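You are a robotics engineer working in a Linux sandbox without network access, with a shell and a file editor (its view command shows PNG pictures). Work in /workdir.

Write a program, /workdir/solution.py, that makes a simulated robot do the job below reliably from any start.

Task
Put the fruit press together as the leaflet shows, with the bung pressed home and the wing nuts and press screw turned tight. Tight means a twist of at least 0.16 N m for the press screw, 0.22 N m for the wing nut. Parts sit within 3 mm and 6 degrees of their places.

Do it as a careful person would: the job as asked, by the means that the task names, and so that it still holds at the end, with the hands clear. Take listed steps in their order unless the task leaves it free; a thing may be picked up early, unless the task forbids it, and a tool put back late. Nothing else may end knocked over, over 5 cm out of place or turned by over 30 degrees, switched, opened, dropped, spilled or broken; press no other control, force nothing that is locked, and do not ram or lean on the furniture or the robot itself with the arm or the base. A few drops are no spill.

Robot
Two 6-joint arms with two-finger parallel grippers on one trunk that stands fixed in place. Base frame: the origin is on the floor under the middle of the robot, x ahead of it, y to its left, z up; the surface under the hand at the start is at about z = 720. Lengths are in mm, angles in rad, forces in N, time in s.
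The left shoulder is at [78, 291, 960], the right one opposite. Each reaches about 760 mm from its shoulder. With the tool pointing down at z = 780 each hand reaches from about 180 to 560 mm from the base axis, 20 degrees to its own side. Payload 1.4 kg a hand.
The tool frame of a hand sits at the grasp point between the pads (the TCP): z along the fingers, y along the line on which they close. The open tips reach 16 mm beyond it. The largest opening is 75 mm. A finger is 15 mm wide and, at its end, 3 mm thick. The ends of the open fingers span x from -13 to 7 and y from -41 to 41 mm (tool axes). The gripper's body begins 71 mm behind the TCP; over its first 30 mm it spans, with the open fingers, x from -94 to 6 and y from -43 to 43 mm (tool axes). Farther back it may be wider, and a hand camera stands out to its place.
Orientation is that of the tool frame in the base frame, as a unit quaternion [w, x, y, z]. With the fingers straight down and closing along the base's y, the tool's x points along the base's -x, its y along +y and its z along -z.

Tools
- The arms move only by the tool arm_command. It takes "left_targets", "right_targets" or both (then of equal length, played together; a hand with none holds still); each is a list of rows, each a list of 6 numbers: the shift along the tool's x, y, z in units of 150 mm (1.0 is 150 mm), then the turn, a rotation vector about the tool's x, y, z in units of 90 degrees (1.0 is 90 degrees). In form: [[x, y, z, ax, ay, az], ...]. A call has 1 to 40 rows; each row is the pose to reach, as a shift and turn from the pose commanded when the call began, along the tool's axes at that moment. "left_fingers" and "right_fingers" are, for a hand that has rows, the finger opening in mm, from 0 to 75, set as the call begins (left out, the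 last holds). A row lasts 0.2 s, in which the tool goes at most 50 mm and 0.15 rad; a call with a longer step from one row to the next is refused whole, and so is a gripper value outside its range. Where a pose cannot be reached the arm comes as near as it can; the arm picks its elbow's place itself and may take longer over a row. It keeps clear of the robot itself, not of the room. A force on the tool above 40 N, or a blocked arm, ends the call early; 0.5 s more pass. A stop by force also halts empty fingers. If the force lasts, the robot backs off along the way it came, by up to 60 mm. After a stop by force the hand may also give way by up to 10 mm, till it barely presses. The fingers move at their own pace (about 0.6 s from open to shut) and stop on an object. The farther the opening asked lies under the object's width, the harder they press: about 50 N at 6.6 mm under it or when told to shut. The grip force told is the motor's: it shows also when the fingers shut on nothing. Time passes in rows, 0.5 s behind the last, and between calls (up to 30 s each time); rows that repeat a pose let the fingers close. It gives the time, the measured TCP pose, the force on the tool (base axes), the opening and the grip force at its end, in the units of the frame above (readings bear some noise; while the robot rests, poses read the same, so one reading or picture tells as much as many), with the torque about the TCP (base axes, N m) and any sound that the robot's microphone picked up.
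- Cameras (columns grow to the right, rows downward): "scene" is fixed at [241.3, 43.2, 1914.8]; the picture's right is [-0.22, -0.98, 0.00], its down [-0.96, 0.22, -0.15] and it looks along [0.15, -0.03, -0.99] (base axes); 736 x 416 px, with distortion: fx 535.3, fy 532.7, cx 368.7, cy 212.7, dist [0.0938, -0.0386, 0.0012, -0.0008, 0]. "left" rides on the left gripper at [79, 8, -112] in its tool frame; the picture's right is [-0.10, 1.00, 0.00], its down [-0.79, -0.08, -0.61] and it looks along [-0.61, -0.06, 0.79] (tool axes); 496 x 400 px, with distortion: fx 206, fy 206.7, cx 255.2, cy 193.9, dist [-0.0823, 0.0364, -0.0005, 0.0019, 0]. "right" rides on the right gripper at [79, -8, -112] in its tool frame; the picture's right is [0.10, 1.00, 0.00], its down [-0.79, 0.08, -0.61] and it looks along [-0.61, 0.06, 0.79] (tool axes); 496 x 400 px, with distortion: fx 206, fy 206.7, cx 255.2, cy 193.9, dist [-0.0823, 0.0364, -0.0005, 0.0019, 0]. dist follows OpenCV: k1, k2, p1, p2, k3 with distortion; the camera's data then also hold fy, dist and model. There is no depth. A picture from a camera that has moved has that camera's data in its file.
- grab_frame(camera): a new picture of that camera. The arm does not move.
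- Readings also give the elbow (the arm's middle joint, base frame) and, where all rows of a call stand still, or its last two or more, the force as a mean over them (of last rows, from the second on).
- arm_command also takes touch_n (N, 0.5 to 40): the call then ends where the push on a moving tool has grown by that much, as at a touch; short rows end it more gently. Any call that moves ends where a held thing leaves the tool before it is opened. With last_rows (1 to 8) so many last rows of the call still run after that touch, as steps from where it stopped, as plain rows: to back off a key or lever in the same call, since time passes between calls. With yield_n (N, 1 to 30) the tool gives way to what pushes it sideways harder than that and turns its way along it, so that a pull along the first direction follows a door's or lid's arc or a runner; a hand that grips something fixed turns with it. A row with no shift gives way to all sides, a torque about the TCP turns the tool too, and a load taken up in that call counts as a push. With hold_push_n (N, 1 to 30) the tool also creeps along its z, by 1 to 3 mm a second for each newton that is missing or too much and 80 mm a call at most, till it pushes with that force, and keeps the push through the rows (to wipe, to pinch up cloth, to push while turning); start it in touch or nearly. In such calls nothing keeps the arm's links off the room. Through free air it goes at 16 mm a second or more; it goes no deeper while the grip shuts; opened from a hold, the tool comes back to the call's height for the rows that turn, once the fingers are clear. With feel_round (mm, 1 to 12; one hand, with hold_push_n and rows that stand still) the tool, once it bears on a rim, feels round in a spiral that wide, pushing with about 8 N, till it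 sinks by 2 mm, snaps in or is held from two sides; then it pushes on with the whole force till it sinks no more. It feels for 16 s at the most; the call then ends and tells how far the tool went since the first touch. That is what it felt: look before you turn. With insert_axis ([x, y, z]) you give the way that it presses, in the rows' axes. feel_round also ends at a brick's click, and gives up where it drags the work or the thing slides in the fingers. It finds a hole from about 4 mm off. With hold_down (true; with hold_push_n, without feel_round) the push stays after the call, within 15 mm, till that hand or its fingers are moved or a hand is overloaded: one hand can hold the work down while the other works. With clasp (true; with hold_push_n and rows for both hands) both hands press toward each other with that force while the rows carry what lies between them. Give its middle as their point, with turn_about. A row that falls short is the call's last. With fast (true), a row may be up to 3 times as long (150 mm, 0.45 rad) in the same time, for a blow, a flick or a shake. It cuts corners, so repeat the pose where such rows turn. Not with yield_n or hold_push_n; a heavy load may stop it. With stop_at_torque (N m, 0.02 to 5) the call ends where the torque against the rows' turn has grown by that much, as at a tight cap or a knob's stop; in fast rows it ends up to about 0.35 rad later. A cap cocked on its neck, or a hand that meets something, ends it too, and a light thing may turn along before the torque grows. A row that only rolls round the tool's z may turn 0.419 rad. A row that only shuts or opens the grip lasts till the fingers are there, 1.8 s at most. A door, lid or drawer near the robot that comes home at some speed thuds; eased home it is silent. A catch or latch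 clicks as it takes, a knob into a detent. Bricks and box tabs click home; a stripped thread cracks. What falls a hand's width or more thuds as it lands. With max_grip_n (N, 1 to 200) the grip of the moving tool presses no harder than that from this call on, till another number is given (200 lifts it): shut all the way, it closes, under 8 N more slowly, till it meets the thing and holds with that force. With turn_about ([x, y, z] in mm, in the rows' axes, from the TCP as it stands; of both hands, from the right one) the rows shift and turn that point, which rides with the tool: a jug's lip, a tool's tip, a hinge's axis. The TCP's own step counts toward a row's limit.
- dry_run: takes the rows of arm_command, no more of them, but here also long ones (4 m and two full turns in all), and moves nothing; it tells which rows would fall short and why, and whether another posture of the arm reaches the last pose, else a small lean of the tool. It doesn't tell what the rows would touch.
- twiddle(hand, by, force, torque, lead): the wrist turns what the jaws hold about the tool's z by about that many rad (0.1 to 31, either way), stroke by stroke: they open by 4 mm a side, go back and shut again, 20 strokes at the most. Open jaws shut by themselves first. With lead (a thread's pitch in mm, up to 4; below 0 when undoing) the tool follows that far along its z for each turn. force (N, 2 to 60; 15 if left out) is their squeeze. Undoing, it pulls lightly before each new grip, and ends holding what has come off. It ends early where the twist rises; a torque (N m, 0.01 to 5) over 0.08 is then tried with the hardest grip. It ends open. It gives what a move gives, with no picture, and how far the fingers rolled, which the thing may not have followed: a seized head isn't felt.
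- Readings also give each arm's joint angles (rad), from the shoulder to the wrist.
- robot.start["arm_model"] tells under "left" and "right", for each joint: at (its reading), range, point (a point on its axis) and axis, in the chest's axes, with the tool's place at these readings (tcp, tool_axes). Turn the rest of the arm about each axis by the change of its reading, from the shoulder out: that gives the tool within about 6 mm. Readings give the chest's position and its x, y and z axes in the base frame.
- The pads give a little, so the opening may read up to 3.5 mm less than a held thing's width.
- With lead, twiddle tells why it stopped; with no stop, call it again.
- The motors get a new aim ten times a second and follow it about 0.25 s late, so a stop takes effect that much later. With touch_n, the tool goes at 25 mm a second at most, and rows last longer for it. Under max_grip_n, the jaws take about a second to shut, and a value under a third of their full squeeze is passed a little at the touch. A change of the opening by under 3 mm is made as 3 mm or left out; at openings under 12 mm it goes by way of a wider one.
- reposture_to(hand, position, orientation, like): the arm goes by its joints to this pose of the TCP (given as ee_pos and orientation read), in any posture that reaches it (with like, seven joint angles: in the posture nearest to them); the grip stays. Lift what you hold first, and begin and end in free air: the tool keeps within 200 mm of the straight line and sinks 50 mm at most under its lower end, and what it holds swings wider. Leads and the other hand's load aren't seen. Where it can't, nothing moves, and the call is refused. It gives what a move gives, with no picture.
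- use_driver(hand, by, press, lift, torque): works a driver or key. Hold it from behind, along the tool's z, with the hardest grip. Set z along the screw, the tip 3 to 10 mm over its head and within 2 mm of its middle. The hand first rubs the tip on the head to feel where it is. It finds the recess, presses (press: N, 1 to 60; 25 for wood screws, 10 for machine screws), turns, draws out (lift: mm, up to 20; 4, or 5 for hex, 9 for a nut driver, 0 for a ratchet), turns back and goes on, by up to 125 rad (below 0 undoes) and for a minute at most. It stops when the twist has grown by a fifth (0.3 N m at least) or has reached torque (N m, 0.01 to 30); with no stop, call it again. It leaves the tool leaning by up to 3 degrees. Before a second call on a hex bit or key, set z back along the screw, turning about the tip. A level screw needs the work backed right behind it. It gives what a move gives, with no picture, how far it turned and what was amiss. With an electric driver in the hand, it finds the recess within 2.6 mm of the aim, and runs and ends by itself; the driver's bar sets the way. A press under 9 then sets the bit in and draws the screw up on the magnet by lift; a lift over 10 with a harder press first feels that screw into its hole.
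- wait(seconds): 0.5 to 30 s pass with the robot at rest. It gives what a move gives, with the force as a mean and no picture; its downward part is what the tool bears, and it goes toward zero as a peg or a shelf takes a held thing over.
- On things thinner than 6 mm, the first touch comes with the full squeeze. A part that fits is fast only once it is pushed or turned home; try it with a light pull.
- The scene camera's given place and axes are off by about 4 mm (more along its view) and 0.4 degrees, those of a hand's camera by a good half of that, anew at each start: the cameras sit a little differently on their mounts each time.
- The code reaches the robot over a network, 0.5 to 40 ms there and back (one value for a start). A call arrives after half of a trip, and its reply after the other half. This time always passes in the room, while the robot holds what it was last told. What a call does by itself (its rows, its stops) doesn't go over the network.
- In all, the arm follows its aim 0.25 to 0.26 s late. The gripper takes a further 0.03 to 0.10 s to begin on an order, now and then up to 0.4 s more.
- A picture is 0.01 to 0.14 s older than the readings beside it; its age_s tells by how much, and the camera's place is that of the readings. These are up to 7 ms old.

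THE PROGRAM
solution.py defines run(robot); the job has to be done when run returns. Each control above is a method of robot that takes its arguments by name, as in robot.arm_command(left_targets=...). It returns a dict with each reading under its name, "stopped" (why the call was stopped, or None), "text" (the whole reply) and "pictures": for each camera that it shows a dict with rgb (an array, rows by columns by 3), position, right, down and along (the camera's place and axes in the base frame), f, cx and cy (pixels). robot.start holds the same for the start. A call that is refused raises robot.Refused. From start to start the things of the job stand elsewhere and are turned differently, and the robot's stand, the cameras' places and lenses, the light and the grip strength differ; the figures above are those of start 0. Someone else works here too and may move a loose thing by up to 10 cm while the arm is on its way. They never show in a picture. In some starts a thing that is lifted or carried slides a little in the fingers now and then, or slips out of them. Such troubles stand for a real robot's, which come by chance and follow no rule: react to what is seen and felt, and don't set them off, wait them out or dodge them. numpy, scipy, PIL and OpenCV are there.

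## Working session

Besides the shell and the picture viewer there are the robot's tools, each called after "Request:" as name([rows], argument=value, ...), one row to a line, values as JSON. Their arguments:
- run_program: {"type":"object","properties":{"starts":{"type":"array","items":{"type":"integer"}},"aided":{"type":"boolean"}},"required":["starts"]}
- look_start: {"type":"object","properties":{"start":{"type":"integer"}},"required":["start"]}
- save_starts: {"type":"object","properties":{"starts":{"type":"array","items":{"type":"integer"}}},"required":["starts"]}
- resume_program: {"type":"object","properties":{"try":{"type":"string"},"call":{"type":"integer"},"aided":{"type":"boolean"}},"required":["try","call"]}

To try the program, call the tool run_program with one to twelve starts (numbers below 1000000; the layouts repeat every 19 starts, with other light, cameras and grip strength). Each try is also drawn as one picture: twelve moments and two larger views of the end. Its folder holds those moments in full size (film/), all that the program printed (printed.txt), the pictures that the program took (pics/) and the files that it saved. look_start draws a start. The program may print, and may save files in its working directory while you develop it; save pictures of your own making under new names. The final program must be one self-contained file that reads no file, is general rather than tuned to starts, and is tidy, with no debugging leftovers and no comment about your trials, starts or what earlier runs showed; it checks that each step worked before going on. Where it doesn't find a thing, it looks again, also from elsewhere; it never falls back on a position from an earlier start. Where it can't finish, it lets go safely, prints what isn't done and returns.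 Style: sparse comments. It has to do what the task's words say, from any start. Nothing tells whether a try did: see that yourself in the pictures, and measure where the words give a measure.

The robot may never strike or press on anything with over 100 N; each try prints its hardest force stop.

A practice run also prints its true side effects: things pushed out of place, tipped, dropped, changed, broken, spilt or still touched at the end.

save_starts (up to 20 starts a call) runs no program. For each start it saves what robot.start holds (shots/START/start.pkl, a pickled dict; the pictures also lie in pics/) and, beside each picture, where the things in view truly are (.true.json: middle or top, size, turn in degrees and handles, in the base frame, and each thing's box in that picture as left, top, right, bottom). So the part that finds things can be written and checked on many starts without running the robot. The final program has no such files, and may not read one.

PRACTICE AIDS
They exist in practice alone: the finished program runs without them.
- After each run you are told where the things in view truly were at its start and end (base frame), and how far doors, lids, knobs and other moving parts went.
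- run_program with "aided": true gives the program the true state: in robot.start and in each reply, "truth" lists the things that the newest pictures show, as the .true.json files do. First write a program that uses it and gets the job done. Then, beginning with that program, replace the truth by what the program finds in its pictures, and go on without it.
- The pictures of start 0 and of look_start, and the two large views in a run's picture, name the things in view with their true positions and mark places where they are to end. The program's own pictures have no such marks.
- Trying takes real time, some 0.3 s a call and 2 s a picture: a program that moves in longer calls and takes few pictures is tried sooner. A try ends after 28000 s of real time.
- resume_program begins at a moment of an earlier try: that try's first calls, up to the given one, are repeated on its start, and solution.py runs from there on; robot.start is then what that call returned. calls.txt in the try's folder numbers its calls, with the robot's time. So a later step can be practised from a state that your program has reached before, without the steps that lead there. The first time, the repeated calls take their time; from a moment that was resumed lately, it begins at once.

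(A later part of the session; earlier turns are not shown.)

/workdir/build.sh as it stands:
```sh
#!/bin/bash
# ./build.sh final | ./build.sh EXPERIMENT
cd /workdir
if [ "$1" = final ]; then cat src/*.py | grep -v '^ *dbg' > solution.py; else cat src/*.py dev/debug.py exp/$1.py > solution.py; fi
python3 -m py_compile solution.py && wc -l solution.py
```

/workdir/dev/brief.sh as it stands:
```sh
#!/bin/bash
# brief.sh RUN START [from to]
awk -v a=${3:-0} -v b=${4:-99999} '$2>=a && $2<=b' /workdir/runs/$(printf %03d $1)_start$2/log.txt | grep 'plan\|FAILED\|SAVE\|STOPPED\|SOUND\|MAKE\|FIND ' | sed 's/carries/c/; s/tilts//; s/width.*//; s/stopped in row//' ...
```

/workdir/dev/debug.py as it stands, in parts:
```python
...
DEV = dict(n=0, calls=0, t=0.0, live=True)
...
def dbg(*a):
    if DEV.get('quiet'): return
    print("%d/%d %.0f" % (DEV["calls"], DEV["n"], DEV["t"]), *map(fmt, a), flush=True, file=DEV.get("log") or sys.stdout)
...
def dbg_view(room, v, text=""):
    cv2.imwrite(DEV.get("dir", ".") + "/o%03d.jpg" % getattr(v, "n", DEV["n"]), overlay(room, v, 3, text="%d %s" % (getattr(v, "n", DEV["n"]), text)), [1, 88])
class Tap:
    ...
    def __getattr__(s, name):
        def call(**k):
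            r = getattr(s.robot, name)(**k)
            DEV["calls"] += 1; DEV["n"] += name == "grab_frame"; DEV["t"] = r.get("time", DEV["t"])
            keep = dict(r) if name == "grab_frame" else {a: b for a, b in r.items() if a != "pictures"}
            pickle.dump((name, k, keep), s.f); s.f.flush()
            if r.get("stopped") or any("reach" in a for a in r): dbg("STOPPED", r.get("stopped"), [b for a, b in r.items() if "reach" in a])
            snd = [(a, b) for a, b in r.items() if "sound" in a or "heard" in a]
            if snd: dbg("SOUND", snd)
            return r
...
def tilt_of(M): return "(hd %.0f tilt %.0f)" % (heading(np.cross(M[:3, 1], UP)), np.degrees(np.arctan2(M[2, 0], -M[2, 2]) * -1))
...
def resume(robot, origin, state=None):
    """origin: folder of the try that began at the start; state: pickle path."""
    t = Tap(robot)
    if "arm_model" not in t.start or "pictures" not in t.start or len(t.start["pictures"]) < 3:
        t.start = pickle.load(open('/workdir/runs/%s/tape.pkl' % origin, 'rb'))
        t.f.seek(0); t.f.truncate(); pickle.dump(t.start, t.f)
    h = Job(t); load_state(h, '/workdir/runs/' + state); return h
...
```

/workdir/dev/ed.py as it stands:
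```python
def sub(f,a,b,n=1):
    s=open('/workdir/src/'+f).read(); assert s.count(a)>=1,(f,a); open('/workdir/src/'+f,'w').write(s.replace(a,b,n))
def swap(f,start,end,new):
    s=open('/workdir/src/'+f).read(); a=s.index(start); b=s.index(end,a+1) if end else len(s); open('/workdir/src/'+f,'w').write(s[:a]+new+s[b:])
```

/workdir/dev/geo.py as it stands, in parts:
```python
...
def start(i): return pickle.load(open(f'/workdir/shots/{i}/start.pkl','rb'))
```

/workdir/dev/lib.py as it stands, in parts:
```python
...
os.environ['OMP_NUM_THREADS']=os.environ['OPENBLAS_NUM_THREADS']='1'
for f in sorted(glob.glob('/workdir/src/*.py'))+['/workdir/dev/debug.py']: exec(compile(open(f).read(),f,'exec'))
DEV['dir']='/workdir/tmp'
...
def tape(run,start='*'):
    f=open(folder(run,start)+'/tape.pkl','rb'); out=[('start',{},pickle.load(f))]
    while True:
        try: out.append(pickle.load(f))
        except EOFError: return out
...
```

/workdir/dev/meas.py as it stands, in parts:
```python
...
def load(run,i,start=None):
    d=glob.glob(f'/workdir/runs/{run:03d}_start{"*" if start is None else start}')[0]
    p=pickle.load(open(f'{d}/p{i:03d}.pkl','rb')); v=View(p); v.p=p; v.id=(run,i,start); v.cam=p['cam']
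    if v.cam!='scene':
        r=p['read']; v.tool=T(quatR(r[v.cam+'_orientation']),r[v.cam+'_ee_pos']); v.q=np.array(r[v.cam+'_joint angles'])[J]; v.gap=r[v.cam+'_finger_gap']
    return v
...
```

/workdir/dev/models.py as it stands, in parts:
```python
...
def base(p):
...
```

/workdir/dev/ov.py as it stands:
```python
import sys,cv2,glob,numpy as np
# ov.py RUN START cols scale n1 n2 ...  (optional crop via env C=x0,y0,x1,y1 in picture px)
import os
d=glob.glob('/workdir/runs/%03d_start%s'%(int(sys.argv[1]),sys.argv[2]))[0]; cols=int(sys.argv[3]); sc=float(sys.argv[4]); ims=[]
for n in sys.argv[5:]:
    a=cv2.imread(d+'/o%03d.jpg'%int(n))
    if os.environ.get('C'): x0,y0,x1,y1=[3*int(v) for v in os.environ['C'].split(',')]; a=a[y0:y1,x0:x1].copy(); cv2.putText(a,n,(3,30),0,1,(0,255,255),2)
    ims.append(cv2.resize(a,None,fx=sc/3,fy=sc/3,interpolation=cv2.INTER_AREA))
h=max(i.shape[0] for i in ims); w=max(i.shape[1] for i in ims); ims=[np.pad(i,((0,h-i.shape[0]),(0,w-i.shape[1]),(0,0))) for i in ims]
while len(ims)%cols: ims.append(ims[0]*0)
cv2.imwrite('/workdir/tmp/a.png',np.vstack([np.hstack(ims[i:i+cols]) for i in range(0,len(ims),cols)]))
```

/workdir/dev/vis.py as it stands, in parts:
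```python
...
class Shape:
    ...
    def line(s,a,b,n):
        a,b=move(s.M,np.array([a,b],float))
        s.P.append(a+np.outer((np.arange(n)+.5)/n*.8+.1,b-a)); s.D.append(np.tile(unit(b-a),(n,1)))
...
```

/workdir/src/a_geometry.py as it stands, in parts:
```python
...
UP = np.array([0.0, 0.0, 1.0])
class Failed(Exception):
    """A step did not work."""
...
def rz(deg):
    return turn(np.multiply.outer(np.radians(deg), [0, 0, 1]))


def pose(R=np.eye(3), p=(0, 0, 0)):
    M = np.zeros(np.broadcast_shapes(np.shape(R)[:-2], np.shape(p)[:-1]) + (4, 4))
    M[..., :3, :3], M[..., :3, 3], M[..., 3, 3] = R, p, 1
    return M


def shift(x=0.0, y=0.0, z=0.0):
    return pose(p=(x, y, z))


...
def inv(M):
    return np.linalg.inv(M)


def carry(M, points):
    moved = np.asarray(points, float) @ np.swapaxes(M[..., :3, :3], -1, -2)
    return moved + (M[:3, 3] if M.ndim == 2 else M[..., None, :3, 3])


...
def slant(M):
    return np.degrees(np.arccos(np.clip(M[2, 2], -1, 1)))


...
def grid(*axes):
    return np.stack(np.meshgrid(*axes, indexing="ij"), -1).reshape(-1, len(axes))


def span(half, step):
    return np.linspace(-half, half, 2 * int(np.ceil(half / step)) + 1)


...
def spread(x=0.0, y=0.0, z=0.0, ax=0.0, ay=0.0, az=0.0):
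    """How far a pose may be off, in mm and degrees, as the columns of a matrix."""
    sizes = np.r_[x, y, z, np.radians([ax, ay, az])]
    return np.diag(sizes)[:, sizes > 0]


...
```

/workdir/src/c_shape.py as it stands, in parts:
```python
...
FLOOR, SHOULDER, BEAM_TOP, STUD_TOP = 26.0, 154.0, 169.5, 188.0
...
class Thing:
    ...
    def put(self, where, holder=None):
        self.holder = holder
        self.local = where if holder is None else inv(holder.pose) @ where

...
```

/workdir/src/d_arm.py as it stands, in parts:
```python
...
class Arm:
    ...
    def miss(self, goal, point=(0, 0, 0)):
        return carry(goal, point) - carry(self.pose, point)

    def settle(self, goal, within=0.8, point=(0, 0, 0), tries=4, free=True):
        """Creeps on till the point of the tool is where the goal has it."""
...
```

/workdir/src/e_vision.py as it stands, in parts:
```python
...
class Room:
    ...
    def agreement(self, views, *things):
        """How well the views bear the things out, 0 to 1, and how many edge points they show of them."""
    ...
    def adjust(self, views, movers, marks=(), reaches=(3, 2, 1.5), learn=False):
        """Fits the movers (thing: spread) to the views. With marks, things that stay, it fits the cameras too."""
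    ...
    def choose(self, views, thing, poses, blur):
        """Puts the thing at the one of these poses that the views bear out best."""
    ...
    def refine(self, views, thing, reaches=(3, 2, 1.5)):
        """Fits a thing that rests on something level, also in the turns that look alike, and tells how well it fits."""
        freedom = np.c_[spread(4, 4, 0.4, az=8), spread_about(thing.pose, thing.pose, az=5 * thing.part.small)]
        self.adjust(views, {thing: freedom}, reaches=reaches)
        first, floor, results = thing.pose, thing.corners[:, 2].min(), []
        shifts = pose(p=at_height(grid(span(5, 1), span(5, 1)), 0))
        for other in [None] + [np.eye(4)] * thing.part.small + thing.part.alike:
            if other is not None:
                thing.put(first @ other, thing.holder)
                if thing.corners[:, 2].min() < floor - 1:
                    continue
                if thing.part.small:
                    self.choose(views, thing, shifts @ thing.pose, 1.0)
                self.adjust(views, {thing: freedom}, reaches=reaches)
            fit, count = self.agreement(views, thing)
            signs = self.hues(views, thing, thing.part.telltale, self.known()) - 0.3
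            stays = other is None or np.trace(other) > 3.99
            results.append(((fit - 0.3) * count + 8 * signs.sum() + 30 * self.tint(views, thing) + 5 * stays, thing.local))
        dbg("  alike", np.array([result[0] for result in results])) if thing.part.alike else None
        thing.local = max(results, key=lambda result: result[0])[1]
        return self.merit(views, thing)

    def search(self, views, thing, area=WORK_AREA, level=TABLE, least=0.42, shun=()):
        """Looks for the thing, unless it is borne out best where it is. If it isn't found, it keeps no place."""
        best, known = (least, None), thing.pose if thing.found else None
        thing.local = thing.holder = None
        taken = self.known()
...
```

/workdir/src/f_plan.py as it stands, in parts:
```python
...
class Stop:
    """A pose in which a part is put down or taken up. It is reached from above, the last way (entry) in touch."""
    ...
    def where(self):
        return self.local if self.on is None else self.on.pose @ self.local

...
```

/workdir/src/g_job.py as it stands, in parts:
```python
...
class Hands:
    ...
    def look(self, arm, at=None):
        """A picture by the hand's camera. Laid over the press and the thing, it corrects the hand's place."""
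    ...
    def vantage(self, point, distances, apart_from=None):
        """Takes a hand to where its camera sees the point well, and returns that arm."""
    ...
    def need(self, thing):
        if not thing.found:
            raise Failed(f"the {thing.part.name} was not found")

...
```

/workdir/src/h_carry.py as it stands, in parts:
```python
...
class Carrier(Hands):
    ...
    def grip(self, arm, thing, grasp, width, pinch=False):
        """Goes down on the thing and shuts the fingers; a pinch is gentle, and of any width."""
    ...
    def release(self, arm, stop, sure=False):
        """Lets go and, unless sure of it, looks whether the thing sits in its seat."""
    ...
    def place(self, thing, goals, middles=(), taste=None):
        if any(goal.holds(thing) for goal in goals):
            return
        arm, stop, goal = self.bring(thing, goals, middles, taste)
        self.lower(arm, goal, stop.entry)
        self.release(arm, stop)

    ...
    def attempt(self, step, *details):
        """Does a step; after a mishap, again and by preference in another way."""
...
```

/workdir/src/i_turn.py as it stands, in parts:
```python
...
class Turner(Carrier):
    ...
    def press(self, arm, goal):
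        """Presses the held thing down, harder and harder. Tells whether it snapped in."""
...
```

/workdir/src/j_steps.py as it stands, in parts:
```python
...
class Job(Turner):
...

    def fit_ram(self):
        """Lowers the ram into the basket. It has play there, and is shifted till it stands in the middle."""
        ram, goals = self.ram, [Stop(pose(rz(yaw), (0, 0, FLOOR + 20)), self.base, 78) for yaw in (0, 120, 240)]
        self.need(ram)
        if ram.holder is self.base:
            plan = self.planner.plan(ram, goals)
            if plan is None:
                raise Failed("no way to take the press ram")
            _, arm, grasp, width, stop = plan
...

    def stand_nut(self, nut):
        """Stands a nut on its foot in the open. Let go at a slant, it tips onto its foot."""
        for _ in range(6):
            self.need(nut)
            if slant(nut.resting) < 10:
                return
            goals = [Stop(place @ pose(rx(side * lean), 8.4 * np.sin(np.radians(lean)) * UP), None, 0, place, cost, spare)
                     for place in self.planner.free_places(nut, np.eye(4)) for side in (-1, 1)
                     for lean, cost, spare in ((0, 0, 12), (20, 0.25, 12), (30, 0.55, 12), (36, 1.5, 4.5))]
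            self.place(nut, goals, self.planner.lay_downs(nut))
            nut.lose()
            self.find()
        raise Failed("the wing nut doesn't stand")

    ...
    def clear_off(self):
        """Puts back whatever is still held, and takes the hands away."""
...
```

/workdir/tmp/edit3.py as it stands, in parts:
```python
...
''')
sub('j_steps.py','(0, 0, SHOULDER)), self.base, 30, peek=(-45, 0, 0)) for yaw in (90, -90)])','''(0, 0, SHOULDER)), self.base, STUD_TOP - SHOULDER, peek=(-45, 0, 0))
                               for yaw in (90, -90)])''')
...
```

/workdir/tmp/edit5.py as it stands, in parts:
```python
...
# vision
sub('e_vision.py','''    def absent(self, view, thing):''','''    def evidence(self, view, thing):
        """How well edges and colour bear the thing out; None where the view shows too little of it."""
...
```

View /workdir/tmp/a.png

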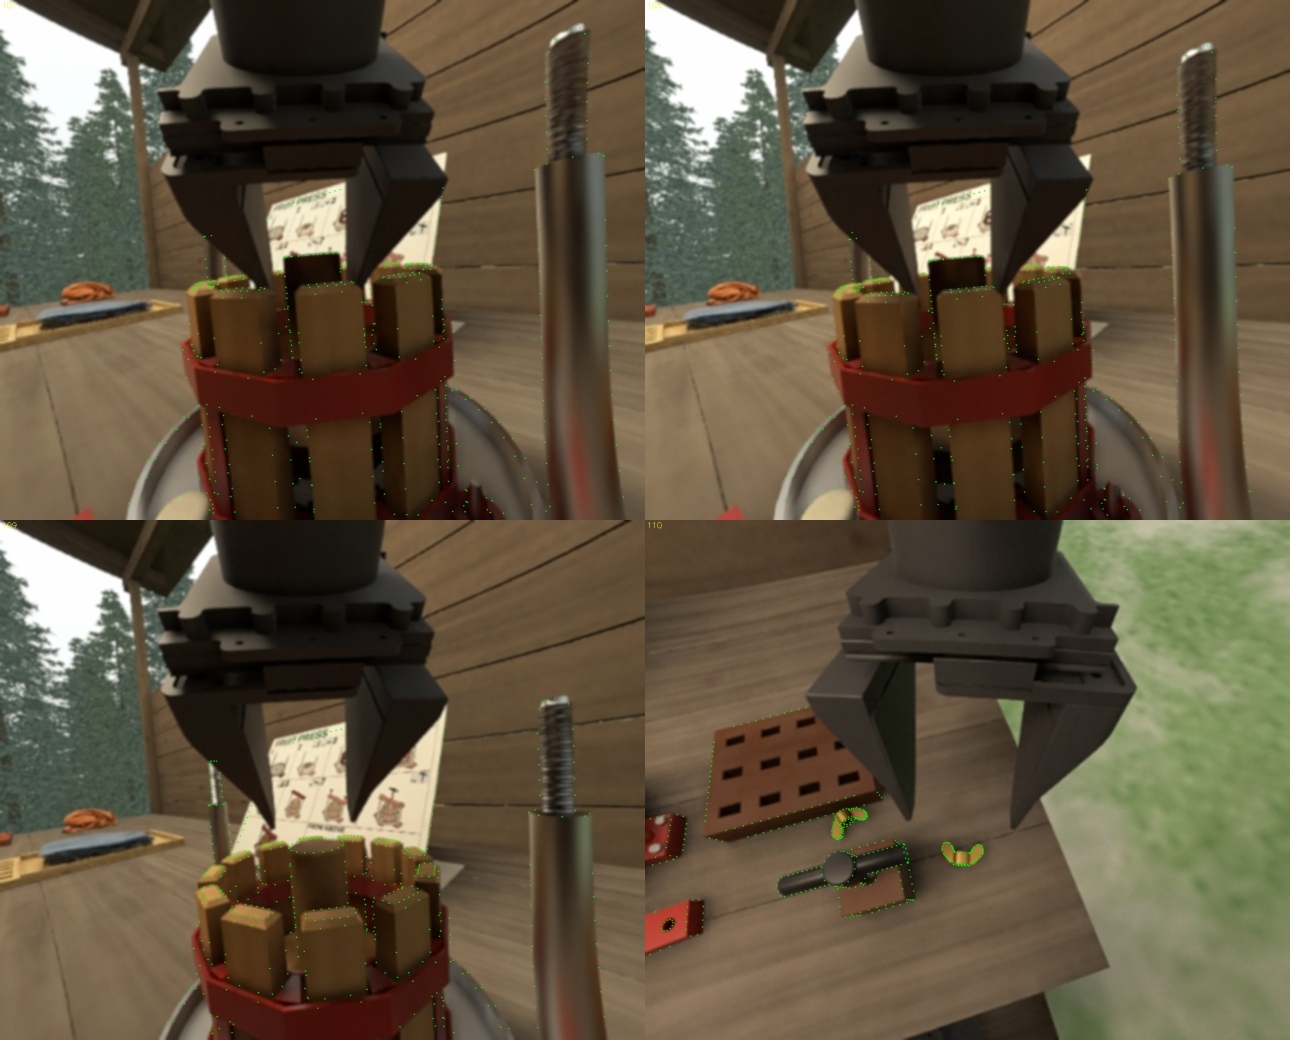

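```bash
cd /workdir/dev; ./brief.sh 53 5 900 1500 | head -70; grep -n 'spot wing\|FAILED' ../runs/053_start5/log.txt | awk '$2>930 && $2<1200' | cut -c1-130 | head -30; ls ../shots | tr '\n' ' '
```

```text
577/115 906 SAVE 15 press ram
577/115 906 plan wing nut 6.59 c 1 right  (hd -3 tilt 14) (hd -0 tilt 15) 
580/116 915 FAILED the wing nut lies otherwise
580/116 915 plan wing nut 4.65 c 1 right  (hd -8 tilt 15) (hd 38 tilt 15) 
603/120 956 FIND wing nut[368.4 -200.9 728.5 yaw -131.4 slant 90.2]
603/120 956 plan wing nut 4.42 c 1 right  (hd 139 tilt -10) (hd -45 tilt 50) 
607/122 964 FAILED the wing nut lies otherwise
608/122 967 plan wing nut 4.78 c 1 right  (hd 47 tilt 26) (hd -0 tilt 10) 
631/127 1011 FIND wing nut[402.7 299.6 720.0 yaw -5.4 slant 0.0]
631/127 1011 SAVE 16 cross beam
631/127 1011 plan wing nut 4.02 c 1 right  (hd 38 tilt 40) (hd -53 tilt 40) 
653/131 1054 FIND wing nut[355.0 -192.4 728.4 yaw 177.8 slant 90.3]
653/131 1054 plan wing nut 5.52 c 2 right  (hd -2 tilt 24) (hd 30 tilt 5) 
673/134 1087 plan wing nut 3.02 c 1 right  (hd 120 tilt -15) (hd -45 tilt 55) 
677/136 1094 FAILED the wing nut lies otherwise
678/136 1097 plan wing nut 5.26 c 2 right  (hd 30 tilt 5) (hd 30 tilt 20) 
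699/139 1130 plan wing nut 3.02 c 1 right  (hd 120 tilt -15) (hd -45 tilt 55) 
701/140 1134 FAILED the wing nut lies otherwise
701/140 1134 plan wing nut 5.52 c 2 right  (hd 23 tilt 39) (hd 30 tilt 25) 
721/143 1168 plan wing nut 3.02 c 1 right  (hd 120 tilt -15) (hd -45 tilt 55) 
725/145 1175 FAILED the wing nut lies otherwise
726/145 1178 plan wing nut 5.27 c 2 right  (hd 30 tilt 5) (hd 30 tilt 20) 
745/148 1213 plan wing nut 3.02 c 1 right  (hd 120 tilt -15) (hd -45 tilt 55) 
749/150 1220 FAILED the wing nut lies otherwise
750/150 1223 plan wing nut 5.52 c 2 right  (hd 21 tilt 26) (hd 30 tilt 10) 
768/153 1254 plan wing nut 3.02 c 1 right  (hd 120 tilt -15) (hd -45 tilt 55) 
772/155 1260 FAILED the wing nut lies otherwise
773/155 1263 plan wing nut 5.26 c 2 right  (hd 31 tilt 7) (hd 30 tilt 20) 
793/158 1299 plan wing nut 3.02 c 1 right  (hd 120 tilt -15) (hd -45 tilt 55) 
795/159 1304 FAILED the wing nut lies otherwise
795/159 1304 plan wing nut 5.27 c 2 right  (hd 49 tilt 11) (hd 30 tilt 20) 
797/160 1309 FAILED the wing nut lies otherwise
797/160 1309 plan wing nut 5.52 c 2 right  (hd 50 tilt 11) (hd 30 tilt 30) 
817/163 1339 plan wing nut 3.02 c 1 right  (hd 120 tilt -15) (hd -45 tilt 55) 
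821/165 1346 FAILED the wing nut lies otherwise
822/165 1348 plan wing nut 5.52 c 2 right  (hd 32 tilt 26) (hd 30 tilt 10) 
839/168 1377 plan wing nut 3.02 c 1 right  (hd 120 tilt -15) (hd -45 tilt 55) 
861/172 1414 FIND wing nut[?]
862/173 1414 FIND wing nut[?]
865/175 1420 FIND wing nut[354.9 -176.2 720.0 yaw 52.1 slant 0.0]
865/175 1420 SAVE 17 cross beam
865/175 1420 plan cross beam 3.65 c 1 right  (hd 68 tilt 50) (hd 68 tilt 50) 
883/179 1453 FIND cross beam[372.7 59.7 720.1 yaw 67.1 slant 0.0]
883/179 1453 plan cross beam 3.40 c 1 right  (hd 67 tilt 40) (hd 90 tilt 40) 
911/184 1498 SAVE 18 cross beam
911/184 1498 plan wing nut 2.21 c 1 left  (hd -95 tilt 20) (hd -45 tilt 20) 
626:605/121 961   spot wing nut[368.0 -201.3 728.4 yaw -131.5 slant 90.2] 0.65 78 0.80
636:607/122 964   spot wing nut[367.3 -202.6 728.3 yaw -132.6 slant 90.1] 0.65 82 0.73
637:607/122 964 FAILED the wing nut lies otherwise
648:610/123 971   spot wing nut[366.3 -201.6 728.4 yaw -133.5 slant 90.1] 0.76 84 0.66
660:612/124 974   spot wing nut[366.3 -202.1 728.5 yaw -133.7 slant 90.1] 0.77 78 0.73
694:634/128 1020   spot wing nut[652.6 -33.6 728.4 yaw -88.4 slant 90.0] 0.75 84 0.74
706:636/129 1023   spot wing nut[652.1 -33.5 728.4 yaw -89.2 slant 90.0] 0.75 78 0.40
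738:655/132 1059   spot wing nut[354.2 -193.2 728.5 yaw 177.4 slant 90.2] 0.72 85 0.56
754:657/133 1062   spot wing nut[353.9 -193.8 728.5 yaw 177.8 slant 90.3] 0.76 74 0.57
771:675/135 1091   spot wing nut[364.8 -190.6 728.3 yaw -151.3 slant 90.0] 0.69 84 0.80
781:677/136 1094   spot wing nut[366.5 -190.8 728.3 yaw -150.0 slant 90.0] 0.64 82 0.87
782:677/136 1094 FAILED the wing nut lies otherwise
793:680/137 1102   spot wing nut[363.9 -191.0 728.4 yaw -150.4 slant 90.0] 0.61 80 0.83
803:682/138 1104   spot wing nut[363.6 -190.6 728.3 yaw -149.9 slant 90.0] 0.65 79 0.43
821:701/140 1134   spot wing nut[363.2 -187.0 728.3 yaw -157.2 slant 90.0] 0.67 82 0.73
822:701/140 1134 FAILED the wing nut lies otherwise
833:703/141 1140   spot wing nut[361.3 -186.1 728.5 yaw -158.6 slant 90.0] 0.75 73 0.55
845:705/142 1143   spot wing nut[360.3 -187.0 728.3 yaw -158.8 slant 90.0] 0.76 76 0.52
862:723/144 1172   spot wing nut[365.3 -190.6 728.3 yaw -152.7 slant 90.0] 0.69 81 0.80
872:725/145 1175   spot wing nut[365.9 -189.9 728.3 yaw -150.3 slant 90.0] 0.66 82 0.89
873:725/145 1175 FAILED the wing nut lies otherwise
884:728/146 1183   spot wing nut[364.6 -190.7 728.4 yaw -149.5 slant 90.0] 0.60 81 0.79
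894:730/147 1185   spot wing nut[364.0 -191.2 728.3 yaw -150.3 slant 90.0] 0.77 73 0.47
0 1 10 11 12 13 14 15 16 17 18 2 3 4 5 6 7 8 9 
```

```bash
cd /workdir; cat > tmp/e.py <<'EOF'
from ed import *
sub('e_vision.py', '''        thing.local = max(results, key=lambda result: result[0])[1]
        return self.merit(views, thing)
''', '''        thing.local = max(results, key=lambda result: result[0])[1]
        merit, M = self.merit(views, thing), thing.pose
        if thing.part.pitch and slant(M) > 45:
            # A nut that has rolled onto one wing is gripped as if it lay level.
            thing.put(M @ pose(rz(-np.degrees(np.arctan(M[2, 0] / M[2, 1])))), thing.holder)
        return merit
''')
swap('j_steps.py', '    def fit_ram(self):', '    def stand_nut', '''    def off_centre(self, ram):
        """Looks into the basket from above; tells how far the ram stands from the middle of the press."""
        room, middle = self.room, self.base.pose @ shift(z=FLOOR + 20)
        arm = self.vantage(carry(middle, 88 * UP), (130, 160, 190))
        if arm is None:
            raise Failed("the basket can't be looked into")
        view, cage = self.look(arm, self.base), self.cage.local
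        room.choose([view], ram, pose(p=grid(span(6, 1), span(6, 1), [0])) @ middle, 1.0)
        room.adjust([view], {ram: spread(2, 2, 0.2), self.cage: spread(1, 1, 0.1, az=1)}, [self.base], (2, 1.5, 1.5))
        dbg("  ram at", (ram.pose - middle)[:3, 3], *room.agreement([view], ram), "cage", (self.cage.local - cage)[:3, 3], arm, tilt_of(arm.pose))
        dbg_view(room, view)
        self.cage.local = cage
        return (ram.pose - middle)[:3, 3] * [1, 1, 0]

    def fit_ram(self):
        """Lowers the ram into the basket. It has play there, and is shifted till it stands in the middle."""
        ram, goals = self.ram, [Stop(pose(rz(yaw), (0, 0, FLOOR + 20)), self.base, 78) for yaw in (0, 120, 240)]
        self.need(ram)
        if ram.holder is not self.base or ram.pose[2, 3] > goals[0].where[2, 3] + 4:
            self.place(ram, goals, (), upright_hand)
        for within in (1.4, 1.4, 1.7, 2.0, 2.3):
            error, seen = self.off_centre(ram), ram.pose
            if np.linalg.norm(error) < within:
                return
            plan = self.planner.plan(ram, goals, (), upright_hand)
            if plan is None:
                raise Failed("no way to take the press ram")
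            _, arm, grasp, width, stop = plan
            self.grip(arm, ram, grasp, width)
            ram.local[::2, 3] = (inv(arm.pose) @ seen)[::2, 3]
            goal = pose(p=(stop.where - ram.pose)[:3, 3] * [1, 1, 0]) @ arm.pose
            dbg("  shift", arm.miss(goal))
            arm.line(shift(z=4) @ arm.pose, 4, free=False)
            arm.settle(shift(z=4) @ goal, 0.6, arm.foot)
            arm.line(goal, 4, free=False)
            arm.settle(goal, 0.7, arm.foot, 2, free=False)
            dbg("  shifted", arm.miss(goal, arm.foot))
            self.release(arm, stop, sure=True)
        raise Failed("the press ram is off centre")

''')
EOF
PYTHONPATH=dev python3 tmp/e.py
python3 - <<'EOF'
s=open('/workdir/dev/debug.py').read()
s=s.replace("t.start = pickle.load(open('/workdir/runs/%s/tape.pkl' % origin, 'rb'))","t.start = pickle.load(open('/workdir/shots/%s/start.pkl' % origin.split('start')[1], 'rb'))")
open('/workdir/dev/debug.py','w').write(s)
EOF
python3 -c "
import pickle; s=pickle.load(open('/workdir/shots/13/start.pkl','rb')); print(s.keys())"
cat exp/e11.py; sed -n 1,60p src/a_geometry.py
```

```text
dict_keys(['stopped', 'text', 'time', 'left_ee_pos', 'left_orientation', 'left_contact_force', 'left_ft_torque', 'left_finger_gap', 'left_gripper_force', 'left_joint angles', 'left_elbow', 'right_ee_pos', 'right_orientation', 'right_contact_force', 'right_ft_torque', 'right_finger_gap', 'right_gripper_force', 'right_joint angles', 'right_elbow', 'chest position', 'chest axes', 'pictures', 'arm_model'])

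def peek(h, arm, tag):
    v = h.snap(arm); dbg_view(h.room, v, tag)
def run(robot):
    h = resume(robot, ORIGIN, ORIGIN + '/s15.pkl'); P = h.planner; part = h.nuts[0].part
    hub, tips = part.holds[:2], part.holds[2:]; rng = np.random.default_rng(1)
    def use(holds): part.holds = holds; P.grasps.clear()
    def stand(nut):
        use(hub); h.need(nut)
        if slant(nut.resting) < 10: return
        goals = [Stop(place @ pose(rx(lean), 8.4 * np.sin(np.radians(abs(lean))) * UP), lands=place, spare=4.5)
                 for place in P.free_places(nut, np.eye(4)) for lean in (-30, 30)]
        dbg('STAND', nut)
        arm, stop, goal = h.bring(nut, goals)
        h.lower(arm, goal, 0); dbg('  down', arm.miss(goal, arm.foot)); peek(h, arm, 'down')
        back = h.back_out
        def spy(a, t): peek(h, a, 'open'); back(a, t); peek(h, a, 'out')
        h.back_out = spy
        try: h.release(arm, stop)
        finally: del h.back_out
        was = nut.pose; nut.lose(); h.find(); dbg('RESULT', nut, 'meant', was)
    def lay(nut):
        use(tips); h.need(nut)
        if slant(nut.resting) > 10: return
        goals = [Stop(shift(z=rng.choice([0, 4, 15])) @ p, spare=12) for a in (65, 90) for p in P.free_places(nut, pose(rx(a)), 60)]
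        h.place(nut, goals); nut.lose(); h.find(); dbg('LAID', nut)
    for i in range(12):
        nut = h.nuts[i % 2]
        try:
            h.attempt(lay, nut); h.attempt(stand, nut)
        except Failed as e: dbg('GAVE UP', e)
ORIGIN = '048_start2'
"""Assembles the fruit press: bung, strainer, cage, staves, ram, beam, wing nuts, press screw."""
import contextlib
import functools
import itertools

import cv2
import numpy as np
from scipy.spatial import ConvexHull
from scipy.spatial.transform import Rotation

TABLE = 720.0
UP = np.array([0.0, 0.0, 1.0])


class Failed(Exception):
    """A step did not work."""


# ---------------------------------------------------------------- geometry

def turn(w):
    return Rotation.from_rotvec(w).as_matrix()


def angle_axis(R):
    return Rotation.from_matrix(R).as_rotvec()


def rx(deg):
    return turn(np.multiply.outer(np.radians(deg), [1, 0, 0]))


def ry(deg):
    return turn(np.multiply.outer(np.radians(deg), [0, 1, 0]))


def rz(deg):
    return turn(np.multiply.outer(np.radians(deg), [0, 0, 1]))


def pose(R=np.eye(3), p=(0, 0, 0)):
    M = np.zeros(np.broadcast_shapes(np.shape(R)[:-2], np.shape(p)[:-1]) + (4, 4))
    M[..., :3, :3], M[..., :3, 3], M[..., 3, 3] = R, p, 1
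    return M


def shift(x=0.0, y=0.0, z=0.0):
    return pose(p=(x, y, z))


def on_table(x, y, yaw=0.0, z=0.0):
    return pose(rz(yaw), (x, y, TABLE + z))


def inv(M):
    return np.linalg.inv(M)


def carry(M, points):
    moved = np.asarray(points, float) @ np.swapaxes(M[..., :3, :3], -1, -2)
```

```bash
cd /workdir; ls shots/13/pics; head -c 700 shots/13/pics/000_scene.true.json; sed -i 's/            keep = dict(r) if name/            if "truth" in r: DEV["truth"] = r["truth"]\n            keep = dict(r) if name/' dev/debug.py
cat > exp/e12.py <<'EOF'

def run(robot):
    h = resume(robot, ORIGIN, ORIGIN + '/s14.pkl'); rng = np.random.default_rng(2)
    old = h.off_centre
    def spy(ram):
        e = old(ram)
        T = DEV.get('truth') or []
        T = T if isinstance(T, list) else list(T.values())
        dbg('TRUTH', [t for t in T if any(k in str(t)[:40] for k in ('ram', 'cage', 'base'))], 'base', h.base)
        return e
    h.off_centre = spy
    h.attempt(h.fit_ram); dbg('DONE')
    for i in range(4):
        ram = h.ram; off = rz(rng.uniform(0, 360)) @ [4, 0, 0]
        goals = [Stop(pose(rz(yaw), off + (0, 0, FLOOR + 20)), h.base, 78) for yaw in (0, 120, 240)]
        _, arm, grasp, width, stop = h.planner.plan(ram, goals, (), upright_hand)
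        h.grip(arm, ram, grasp, width); goal = pose(p=(stop.where - ram.pose)[:3, 3] * [1, 1, 0]) @ arm.pose
        arm.line(shift(z=4) @ arm.pose, 4, free=False); arm.settle(shift(z=4) @ goal, 0.6, arm.foot); arm.line(goal, 4, free=False)
        h.release(arm, stop, sure=True); dbg('DISPLACED', off)
        h.attempt(h.fit_ram); dbg('DONE')
    h.clear_off()
ORIGIN = '053_start13'
EOF
./build.sh e12
```

```text
000_left.json
000_left.png
000_left.true.json
000_right.json
000_right.png
000_right.true.json
000_scene.json
000_scene.png
000_scene.true.json
{"time_s": 0.0, "things": [{"name": "strainer disc", "centre": [314.0, 374.0, 730.0], "size": [90.0, 86.0, 20.0], "yaw": 41.0, "tilt": 0, "foot_top_z": [720.0, 740.0], "box": [311, 255, 341, 286]}, {"name": "basket cage", "centre": [517.0, 433.0, 756.0], "size": [164.0, 134.0, 72.0], "yaw": 154.0, "tilt": 0, "foot_top_z": [720.0, 792.0], "box": [256, 189, 307, 243]}, {"name": "stave", "centre": [496.0, -82.0, 773.0], "size": [10.0, 20.0, 98.0], "yaw": 0.0, "tilt": 0, "foot_top_z": [724.0, 822.0], "box": [439, 149, 452, 160]}, {"name": "stave", "centre": [496.0, -124.0, 773.0], "size": [10.0, 20.0, 98.0], "yaw": 0.0, "tilt": 0, "foot_top_z": [724.0, 822.0], "box": [452, 144, 465, 158]}, {"nam2745 solution.py
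```

Request:
resume_program(try="053_start13", call=503, aided=true)

```text
start 13: the program ran to its end; ended at 1146 s after 184 calls; force stops 0; side effects: none; picture: runs/054_start13/film.png
truly, at the start (base frame, mm): strainer disc middle [314.0, 374.0, 730.0], turned 41.0 degrees; basket cage middle [517.0, 433.0, 756.0], turned 154.0 degrees; stave middle [496.0, -82.0, 773.0], turned 0.0 degrees; stave middle [496.0, -124.0, 773.0], turned 0.0 degrees; stave middle [496.0, -166.0, 773.0], turned 0.0 degrees; stave middle [496.0, -208.0, 773.0], turned 0.0 degrees; stave middle [540.0, -82.0, 773.0], turned 0.0 degrees; stave middle [540.0, -124.0, 773.0], turned 0.0 degrees; stave middle [540.0, -166.0, 773.0], turned 0.0 degrees; stave middle [540.0, -208.0, 773.0], turned 0.0 degrees; stave middle [584.0, -82.0, 773.0], turned 0.0 degrees; stave middle [584.0, -124.0, 773.0], turned 0.0 degrees; stave middle [584.0, -166.0, 773.0], turned 0.0 degrees; stave middle [584.0, -208.0, 773.0], turned 0.0 degrees; press ram middle [570.0, 225.0, 764.0], turned 26.0 degrees; cross beam middle [395.0, 77.0, 733.0], turned 94.0 degrees
truly, at the end (base frame, mm): basket cage middle [495.0, 110.0, 782.0], turned 90.0 degrees; stave middle [535.0, 150.0, 795.0], turned 45.0 degrees; stave middle [441.0, 125.0, 795.0], turned -15.0 degrees; stave middle [480.0, 165.0, 795.0], turned -75.0 degrees; stave middle [549.0, 95.0, 795.0], turned -15.0 degrees; stave middle [549.0, 124.0, 795.0], turned 15.0 degrees; stave middle [509.0, 164.0, 795.0], turned 75.0 degrees; stave middle [480.0, 56.0, 795.0], turned -105.0 degrees; stave middle [510.0, 56.0, 795.0], turned -75.0 degrees; stave middle [455.0, 71.0, 795.0], turned 45.0 degrees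; stave middle [441.0, 96.0, 795.0], turned 15.0 degrees; stave middle [534.0, 70.0, 795.0], turned -46.0 degrees; stave middle [455.0, 151.0, 795.0], turned -45.0 degrees; press ram middle [495.0, 110.0, 810.0], turned 147.0 degrees; cross beam middle [395.0, 77.0, 733.0], turned 94.0 degrees; wing nut middle [458.0, -194.0, 728.0], turned -65.0 degrees
```

```bash
cd /workdir; grep 'ram at\|TRUTH\|shift\|DISPL\|DONE\|FAILED\|plan' runs/054_start13/log.txt | sed "s/'size[^}]*}//g; s/'name': //g; s/'centre': //g" | cut -c1-200
```

```text
503/101 862 plan press ram 2.02 carries 1 left tilts (hd -76 tilt 45) (hd 45 tilt 45) width 29.60 to [496.0 109.7 766.2 yaw 119.8 slant 0.0]
536/107 917   ram at [-0.72 -1.11 -0.03] 0.80 60 cage [-0.55 -0.34  0.03] left (hd 40 tilt 25)
536/107 917 TRUTH [{'basket cage', [495.0, 110.0, 782.0], , {'press ram', [495.0, 109.0, 810.0], ] base base[496.0 109.7 720.2 yaw -0.2 slant 0.0]
536/107 917 DONE
536/107 917 plan press ram 2.00 carries 1 left tilts (hd -45 tilt 20) (hd -45 tilt 20) width 29.60 to [495.8 113.7 766.2 yaw -0.2 slant 0.0]
552/109 940 DISPLACED [-0.29  3.99  0.  ]
554/110 943   ram at [-0.23  4.52 -0.04] 0.79 60 cage [0.04 0.33 0.02] left (hd -120 tilt -5)
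554/110 943 TRUTH [{'basket cage', [495.0, 110.0, 782.0], , {'press ram', [494.0, 115.0, 810.0], ] base base[496.0 109.7 720.2 yaw -0.2 slant 0.0]
554/110 943 plan press ram 2.00 carries 1 left tilts (hd 15 tilt 20) (hd 15 tilt 20) width 29.60 to [496.0 109.7 766.2 yaw -0.2 slant 0.0]
560/112 955   shift [ 0.32 -4.83  0.  ]
568/112 964   shifted [ 0.78 -0.17 -0.87]
574/113 975   ram at [ 0.46  0.79 -0.08] 0.87 60 cage [0.06 0.47 0.04] left (hd -120 tilt -5)
574/113 975 TRUTH [{'basket cage', [495.0, 110.0, 782.0], , {'press ram', [495.0, 110.0, 810.0], ] base base[496.0 109.7 720.2 yaw -0.2 slant 0.0]
574/113 975 DONE
574/113 975 plan press ram 2.00 carries 1 left tilts (hd -45 tilt 20) (hd -45 tilt 20) width 29.60 to [494.9 113.5 766.2 yaw -0.2 slant 0.0]
590/115 998 DISPLACED [-1.2   3.82  0.  ]
592/116 1002   ram at [-0.83  6.15 -0.03] 0.75 58 cage [0.08 0.56 0.03] left (hd -120 tilt -5)
592/116 1002 TRUTH [{'basket cage', [495.0, 110.0, 782.0], , {'press ram', [494.0, 116.0, 810.0], ] base base[496.0 109.7 720.2 yaw -0.2 slant 0.0]
592/116 1002 plan press ram 2.01 carries 1 left tilts (hd -45 tilt 20) (hd -45 tilt 20) width 29.60 to [496.0 109.7 766.2 yaw -0.2 slant 0.0]
600/118 1015   shift [-0.05 -7.03  0.  ]
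606/118 1022   shifted [-0.32 -0.09 -0.65]
612/119 1031   ram at [ 0.53 -1.08 -0.05] 0.79 60 cage [0.07 0.52 0.03] left (hd -120 tilt -5)
612/119 1031 TRUTH [{'basket cage', [495.0, 110.0, 782.0], , {'press ram', [495.0, 108.0, 810.0], ] base base[496.0 109.7 720.2 yaw -0.2 slant 0.0]
612/119 1031 DONE
612/119 1031 plan press ram 2.00 carries 1 left tilts (hd -45 tilt 20) (hd -45 tilt 20) width 29.60 to [497.6 106.0 766.2 yaw -0.2 slant 0.0]
628/121 1054 DISPLACED [ 1.57 -3.68  0.  ]
630/122 1058   ram at [ 0.32 -2.42 -0.07] 0.81 60 cage [0.03 0.54 0.03] left (hd -120 tilt -5)
630/122 1058 TRUTH [{'basket cage', [495.0, 110.0, 782.0], , {'press ram', [495.0, 107.0, 810.0], ] base base[496.0 109.7 720.2 yaw -0.2 slant 0.0]
630/122 1058 plan press ram 2.00 carries 1 left tilts (hd -45 tilt 20) (hd -45 tilt 20) width 29.60 to [496.0 109.7 766.2 yaw -0.2 slant 0.0]
636/124 1068   shift [0.43 3.15 0.  ]
642/124 1075   shifted [-0.52 -0.03  0.2 ]
648/125 1084   ram at [ 1.3   0.46 -0.08] 0.85 60 cage [0.01 0.57 0.04] left (hd -120 tilt -5)
648/125 1084 TRUTH [{'basket cage', [495.0, 110.0, 782.0], , {'press ram', [496.0, 110.0, 810.0], ] base base[496.0 109.7 720.2 yaw -0.2 slant 0.0]
648/125 1084 DONE
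648/125 1084 plan press ram 2.00 carries 1 left tilts (hd -45 tilt 20) (hd -45 tilt 20) width 29.60 to [499.4 111.9 766.2 yaw -0.2 slant 0.0]
665/127 1109 DISPLACED [3.35 2.18 0.  ]
667/128 1113   ram at [ 2.89  0.18 -0.05] 0.81 60 cage [-0.04  0.46  0.04] left (hd -120 tilt -5)
667/128 1113 TRUTH [{'basket cage', [495.0, 110.0, 782.0], , {'press ram', [498.0, 110.0, 810.0], ] base base[496.0 109.7 720.2 yaw -0.2 slant 0.0]
667/128 1113 plan press ram 2.00 carries 1 left tilts (hd -45 tilt 20) (hd -45 tilt 20) width 29.60 to [496.0 109.7 766.2 yaw -0.2 slant 0.0]
675/130 1126   shift [-2.86 -0.16  0.  ]
680/130 1132   shifted [-0.52 -0.23 -0.53]
686/131 1141   ram at [ 0.69  0.18 -0.06] 0.84 60 cage [0.11 0.37 0.03] left (hd -120 tilt -5)
686/131 1141 TRUTH [{'basket cage', [495.0, 110.0, 782.0], , {'press ram', [495.0, 110.0, 810.0], ] base base[496.0 109.7 720.2 yaw -0.2 slant 0.0]
686/131 1141 DONE
```

```bash
cd /workdir; grep -n 'gauge\|FAILED\|FIND' runs/053_start0/log.txt | awk '$2>1300' | cut -c1-130 | head -60; cat runs/05[23]_*/log.txt | grep 'gauge wing' | awk '{print $(NF-2)}' | sort -n | head -30 | tr '\n' ' '
```

```text
1000:797/165 1312   gauge wing nut[495.1 207.6 895.9 yaw 68.4 slant 0.0] 0.50 0.54 1
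1005:804/166 1328   gauge wing nut[495.1 207.6 895.7 yaw -110.8 slant 0.0] 0.45 0.60 12
1010:811/167 1344   gauge wing nut[495.1 207.6 896.2 yaw 71.0 slant 0.0] 0.38 0.57 12
1015:818/168 1361   gauge wing nut[495.1 207.6 895.6 yaw -109.9 slant 0.0] 0.34 0.53 12
1020:825/169 1377   gauge wing nut[495.1 207.6 895.4 yaw 70.4 slant 0.0] 0.35 0.50 12
1025:832/170 1394   gauge wing nut[495.1 207.6 894.2 yaw -107.9 slant 0.0] 0.37 0.45 12
1030:839/171 1410   gauge wing nut[495.1 207.6 892.5 yaw 71.4 slant 0.0] 0.35 0.42 12
1040:851/172 1429   gauge wing nut[495.1 207.6 892.4 yaw -108.4 slant 0.0] 0.34 0.43 12
1050:863/173 1449   gauge wing nut[495.1 207.6 891.9 yaw 71.2 slant 0.0] 0.28 0.34 12
1060:875/174 1469   gauge wing nut[495.1 207.6 890.7 yaw -87.4 slant 0.0] 0.29 0.07 12
1063:877/175 1471   gauge wing nut[495.1 207.6 890.4 yaw 63.6 slant 0.0] 0.61 0.33 12
1066:879/176 1474   gauge wing nut[495.1 207.6 889.0 yaw 63.6 slant 0.0] 0.39 0.45 12
1085:900/177 1501   gauge wing nut[495.1 207.6 889.2 yaw -114.8 slant 0.0] 0.50 0.59 1
1104:921/178 1528   gauge wing nut[495.1 207.6 888.7 yaw 66.8 slant 0.0] 0.47 0.50 12
1110:929/179 1539   gauge wing nut[495.1 207.6 888.9 yaw 44.1 slant 0.0] 0.56 0.14 12
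1174:971/186 1621   gauge wing nut[494.7 7.6 896.6 yaw -177.1 slant 0.0] 0.60 0.22 1
1179:978/187 1632   gauge wing nut[494.7 7.6 896.2 yaw 89.3 slant 0.0] 0.58 0.07 1
1184:986/188 1645   gauge wing nut[494.7 7.6 896.8 yaw -7.8 slant 0.0] 0.46 0.35 12
1189:993/189 1657   gauge wing nut[494.7 7.6 896.2 yaw -99.0 slant 0.0] 0.50 0.08 1
1194:1000/190 1669   gauge wing nut[494.7 7.6 895.6 yaw 174.1 slant 0.0] 0.53 0.21 1
1199:1007/191 1680   gauge wing nut[494.7 7.6 895.4 yaw 85.7 slant 0.0] 0.55 0.05 1
1204:1014/192 1691   gauge wing nut[494.7 7.6 895.0 yaw -11.1 slant 0.0] 0.36 0.29 12
1209:1021/193 1702   gauge wing nut[494.7 7.6 894.7 yaw -96.7 slant 0.0] 0.61 0.06 1
1214:1028/194 1714   gauge wing nut[494.7 7.6 894.4 yaw 173.4 slant 0.0] 0.29 0.35 12
1219:1035/195 1726   gauge wing nut[494.7 7.6 894.0 yaw 77.4 slant 0.0] 0.62 0.04 1
1224:1042/196 1736   gauge wing nut[494.7 7.6 894.0 yaw -12.4 slant 0.0] 0.30 0.35 12
1229:1049/197 1748   gauge wing nut[494.7 7.6 893.5 yaw -101.0 slant 0.0] 0.62 0.06 1
1234:1056/198 1758   gauge wing nut[494.7 7.6 893.3 yaw 166.6 slant 0.0] 0.39 0.22 12
1239:1063/199 1770   gauge wing nut[494.7 7.6 892.8 yaw 88.8 slant 0.0] 0.57 0.07 1
1244:1070/200 1781   gauge wing nut[494.7 7.6 892.4 yaw -9.6 slant 0.0] 0.47 0.17 12
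1251:1079/201 1794   gauge wing nut[494.7 7.6 892.1 yaw -92.4 slant 0.0] 0.52 0.06 12
1259:1089/202 1809   gauge wing nut[494.7 7.6 891.7 yaw -30.5 slant 0.0] 0.34 0.16 12
1262:1091/203 1811   gauge wing nut[494.7 7.6 891.4 yaw -16.5 slant 0.0] 0.50 0.19 12
1265:1093/204 1812   gauge wing nut[494.7 7.6 891.9 yaw -16.8 slant 0.0] 0.32 0.15 12
1272:1102/205 1825   gauge wing nut[494.7 7.6 891.4 yaw -98.6 slant 0.0] 0.48 0.05 12
1279:1111/206 1838   gauge wing nut[494.7 7.6 890.6 yaw -167.9 slant 0.0] 0.39 0.10 12
1282:1113/207 1840   gauge wing nut[494.7 7.6 890.7 yaw -7.1 slant 0.0] 0.44 0.23 12
1285:1115/208 1842   gauge wing nut[494.7 7.6 891.5 yaw -7.8 slant 0.0] 0.37 0.24 12
1293:1125/209 1856   gauge wing nut[494.7 7.6 890.6 yaw -102.1 slant 0.0] 0.55 0.07 1
1304:1138/210 1872   gauge wing nut[494.7 7.6 890.6 yaw 174.9 slant 0.0] 0.36 0.04 12
1317:1153/211 1890   gauge wing nut[494.7 7.6 890.1 yaw 78.2 slant 0.0] 0.55 0.02 1
1329:1167/212 1908   gauge wing nut[494.7 7.6 889.9 yaw -8.6 slant 0.0] 0.21 0.16 12
1330:1167/212 1908 FAILED the wing nut is not on its thread
1349:1168/213 1908 FIND wing nut[?]
1350:1169/214 1908 FIND wing nut[?]
1385:1170/215 1908 FIND wing nut[?]
1400:1172/216 1918 FIND wing nut[?]
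1439:1174/217 1921 FIND wing nut[?]
1440:1177/218 1933 FIND? wing nut[495.2 7.7 890.4 yaw -9.4 slant 0.0]
1442:1179/219 1939 FIND wing nut[495.2 7.7 890.4 yaw -9.4 slant 0.0]
1445:1181/220 1946   gauge wing nut[495.2 7.7 890.3 yaw -9.2 slant 0.0] 0.62 0.41 1
1459:1197/221 1965   gauge wing nut[495.2 7.7 890.1 yaw -120.5 slant 0.0] 0.52 0.30 1
1468:1210/222 1981   gauge wing nut[495.2 7.7 889.8 yaw -177.0 slant 0.0] 0.53 0.32 12
1502:1251/229 2050   gauge press screw[494.9 107.6 863.5 yaw 45.1 slant 0.0] 0.50 0.52 12
1511:1263/230 2072   gauge press screw[494.9 107.6 856.5 yaw 92.8 slant 0.0] 0.49 0.19 12
1535:1290/231 2099   gauge press screw[494.9 107.6 854.1 yaw -128.7 slant 0.0] 0.40 0.41 12
0.21 0.27 0.28 0.29 0.29 0.30 0.32 0.34 0.34 0.34 0.35 0.35 0.35 0.35 0.36 0.36 0.36 0.36 0.36 0.37 0.37 0.37 0.37 0.37 0.38 0.38 0.38 0.39 0.39 0.39 
```

```bash
cd /workdir/dev; python3 ov.py 53 0 2 1.4 173 194 212 211
```

```text
(no output)
```

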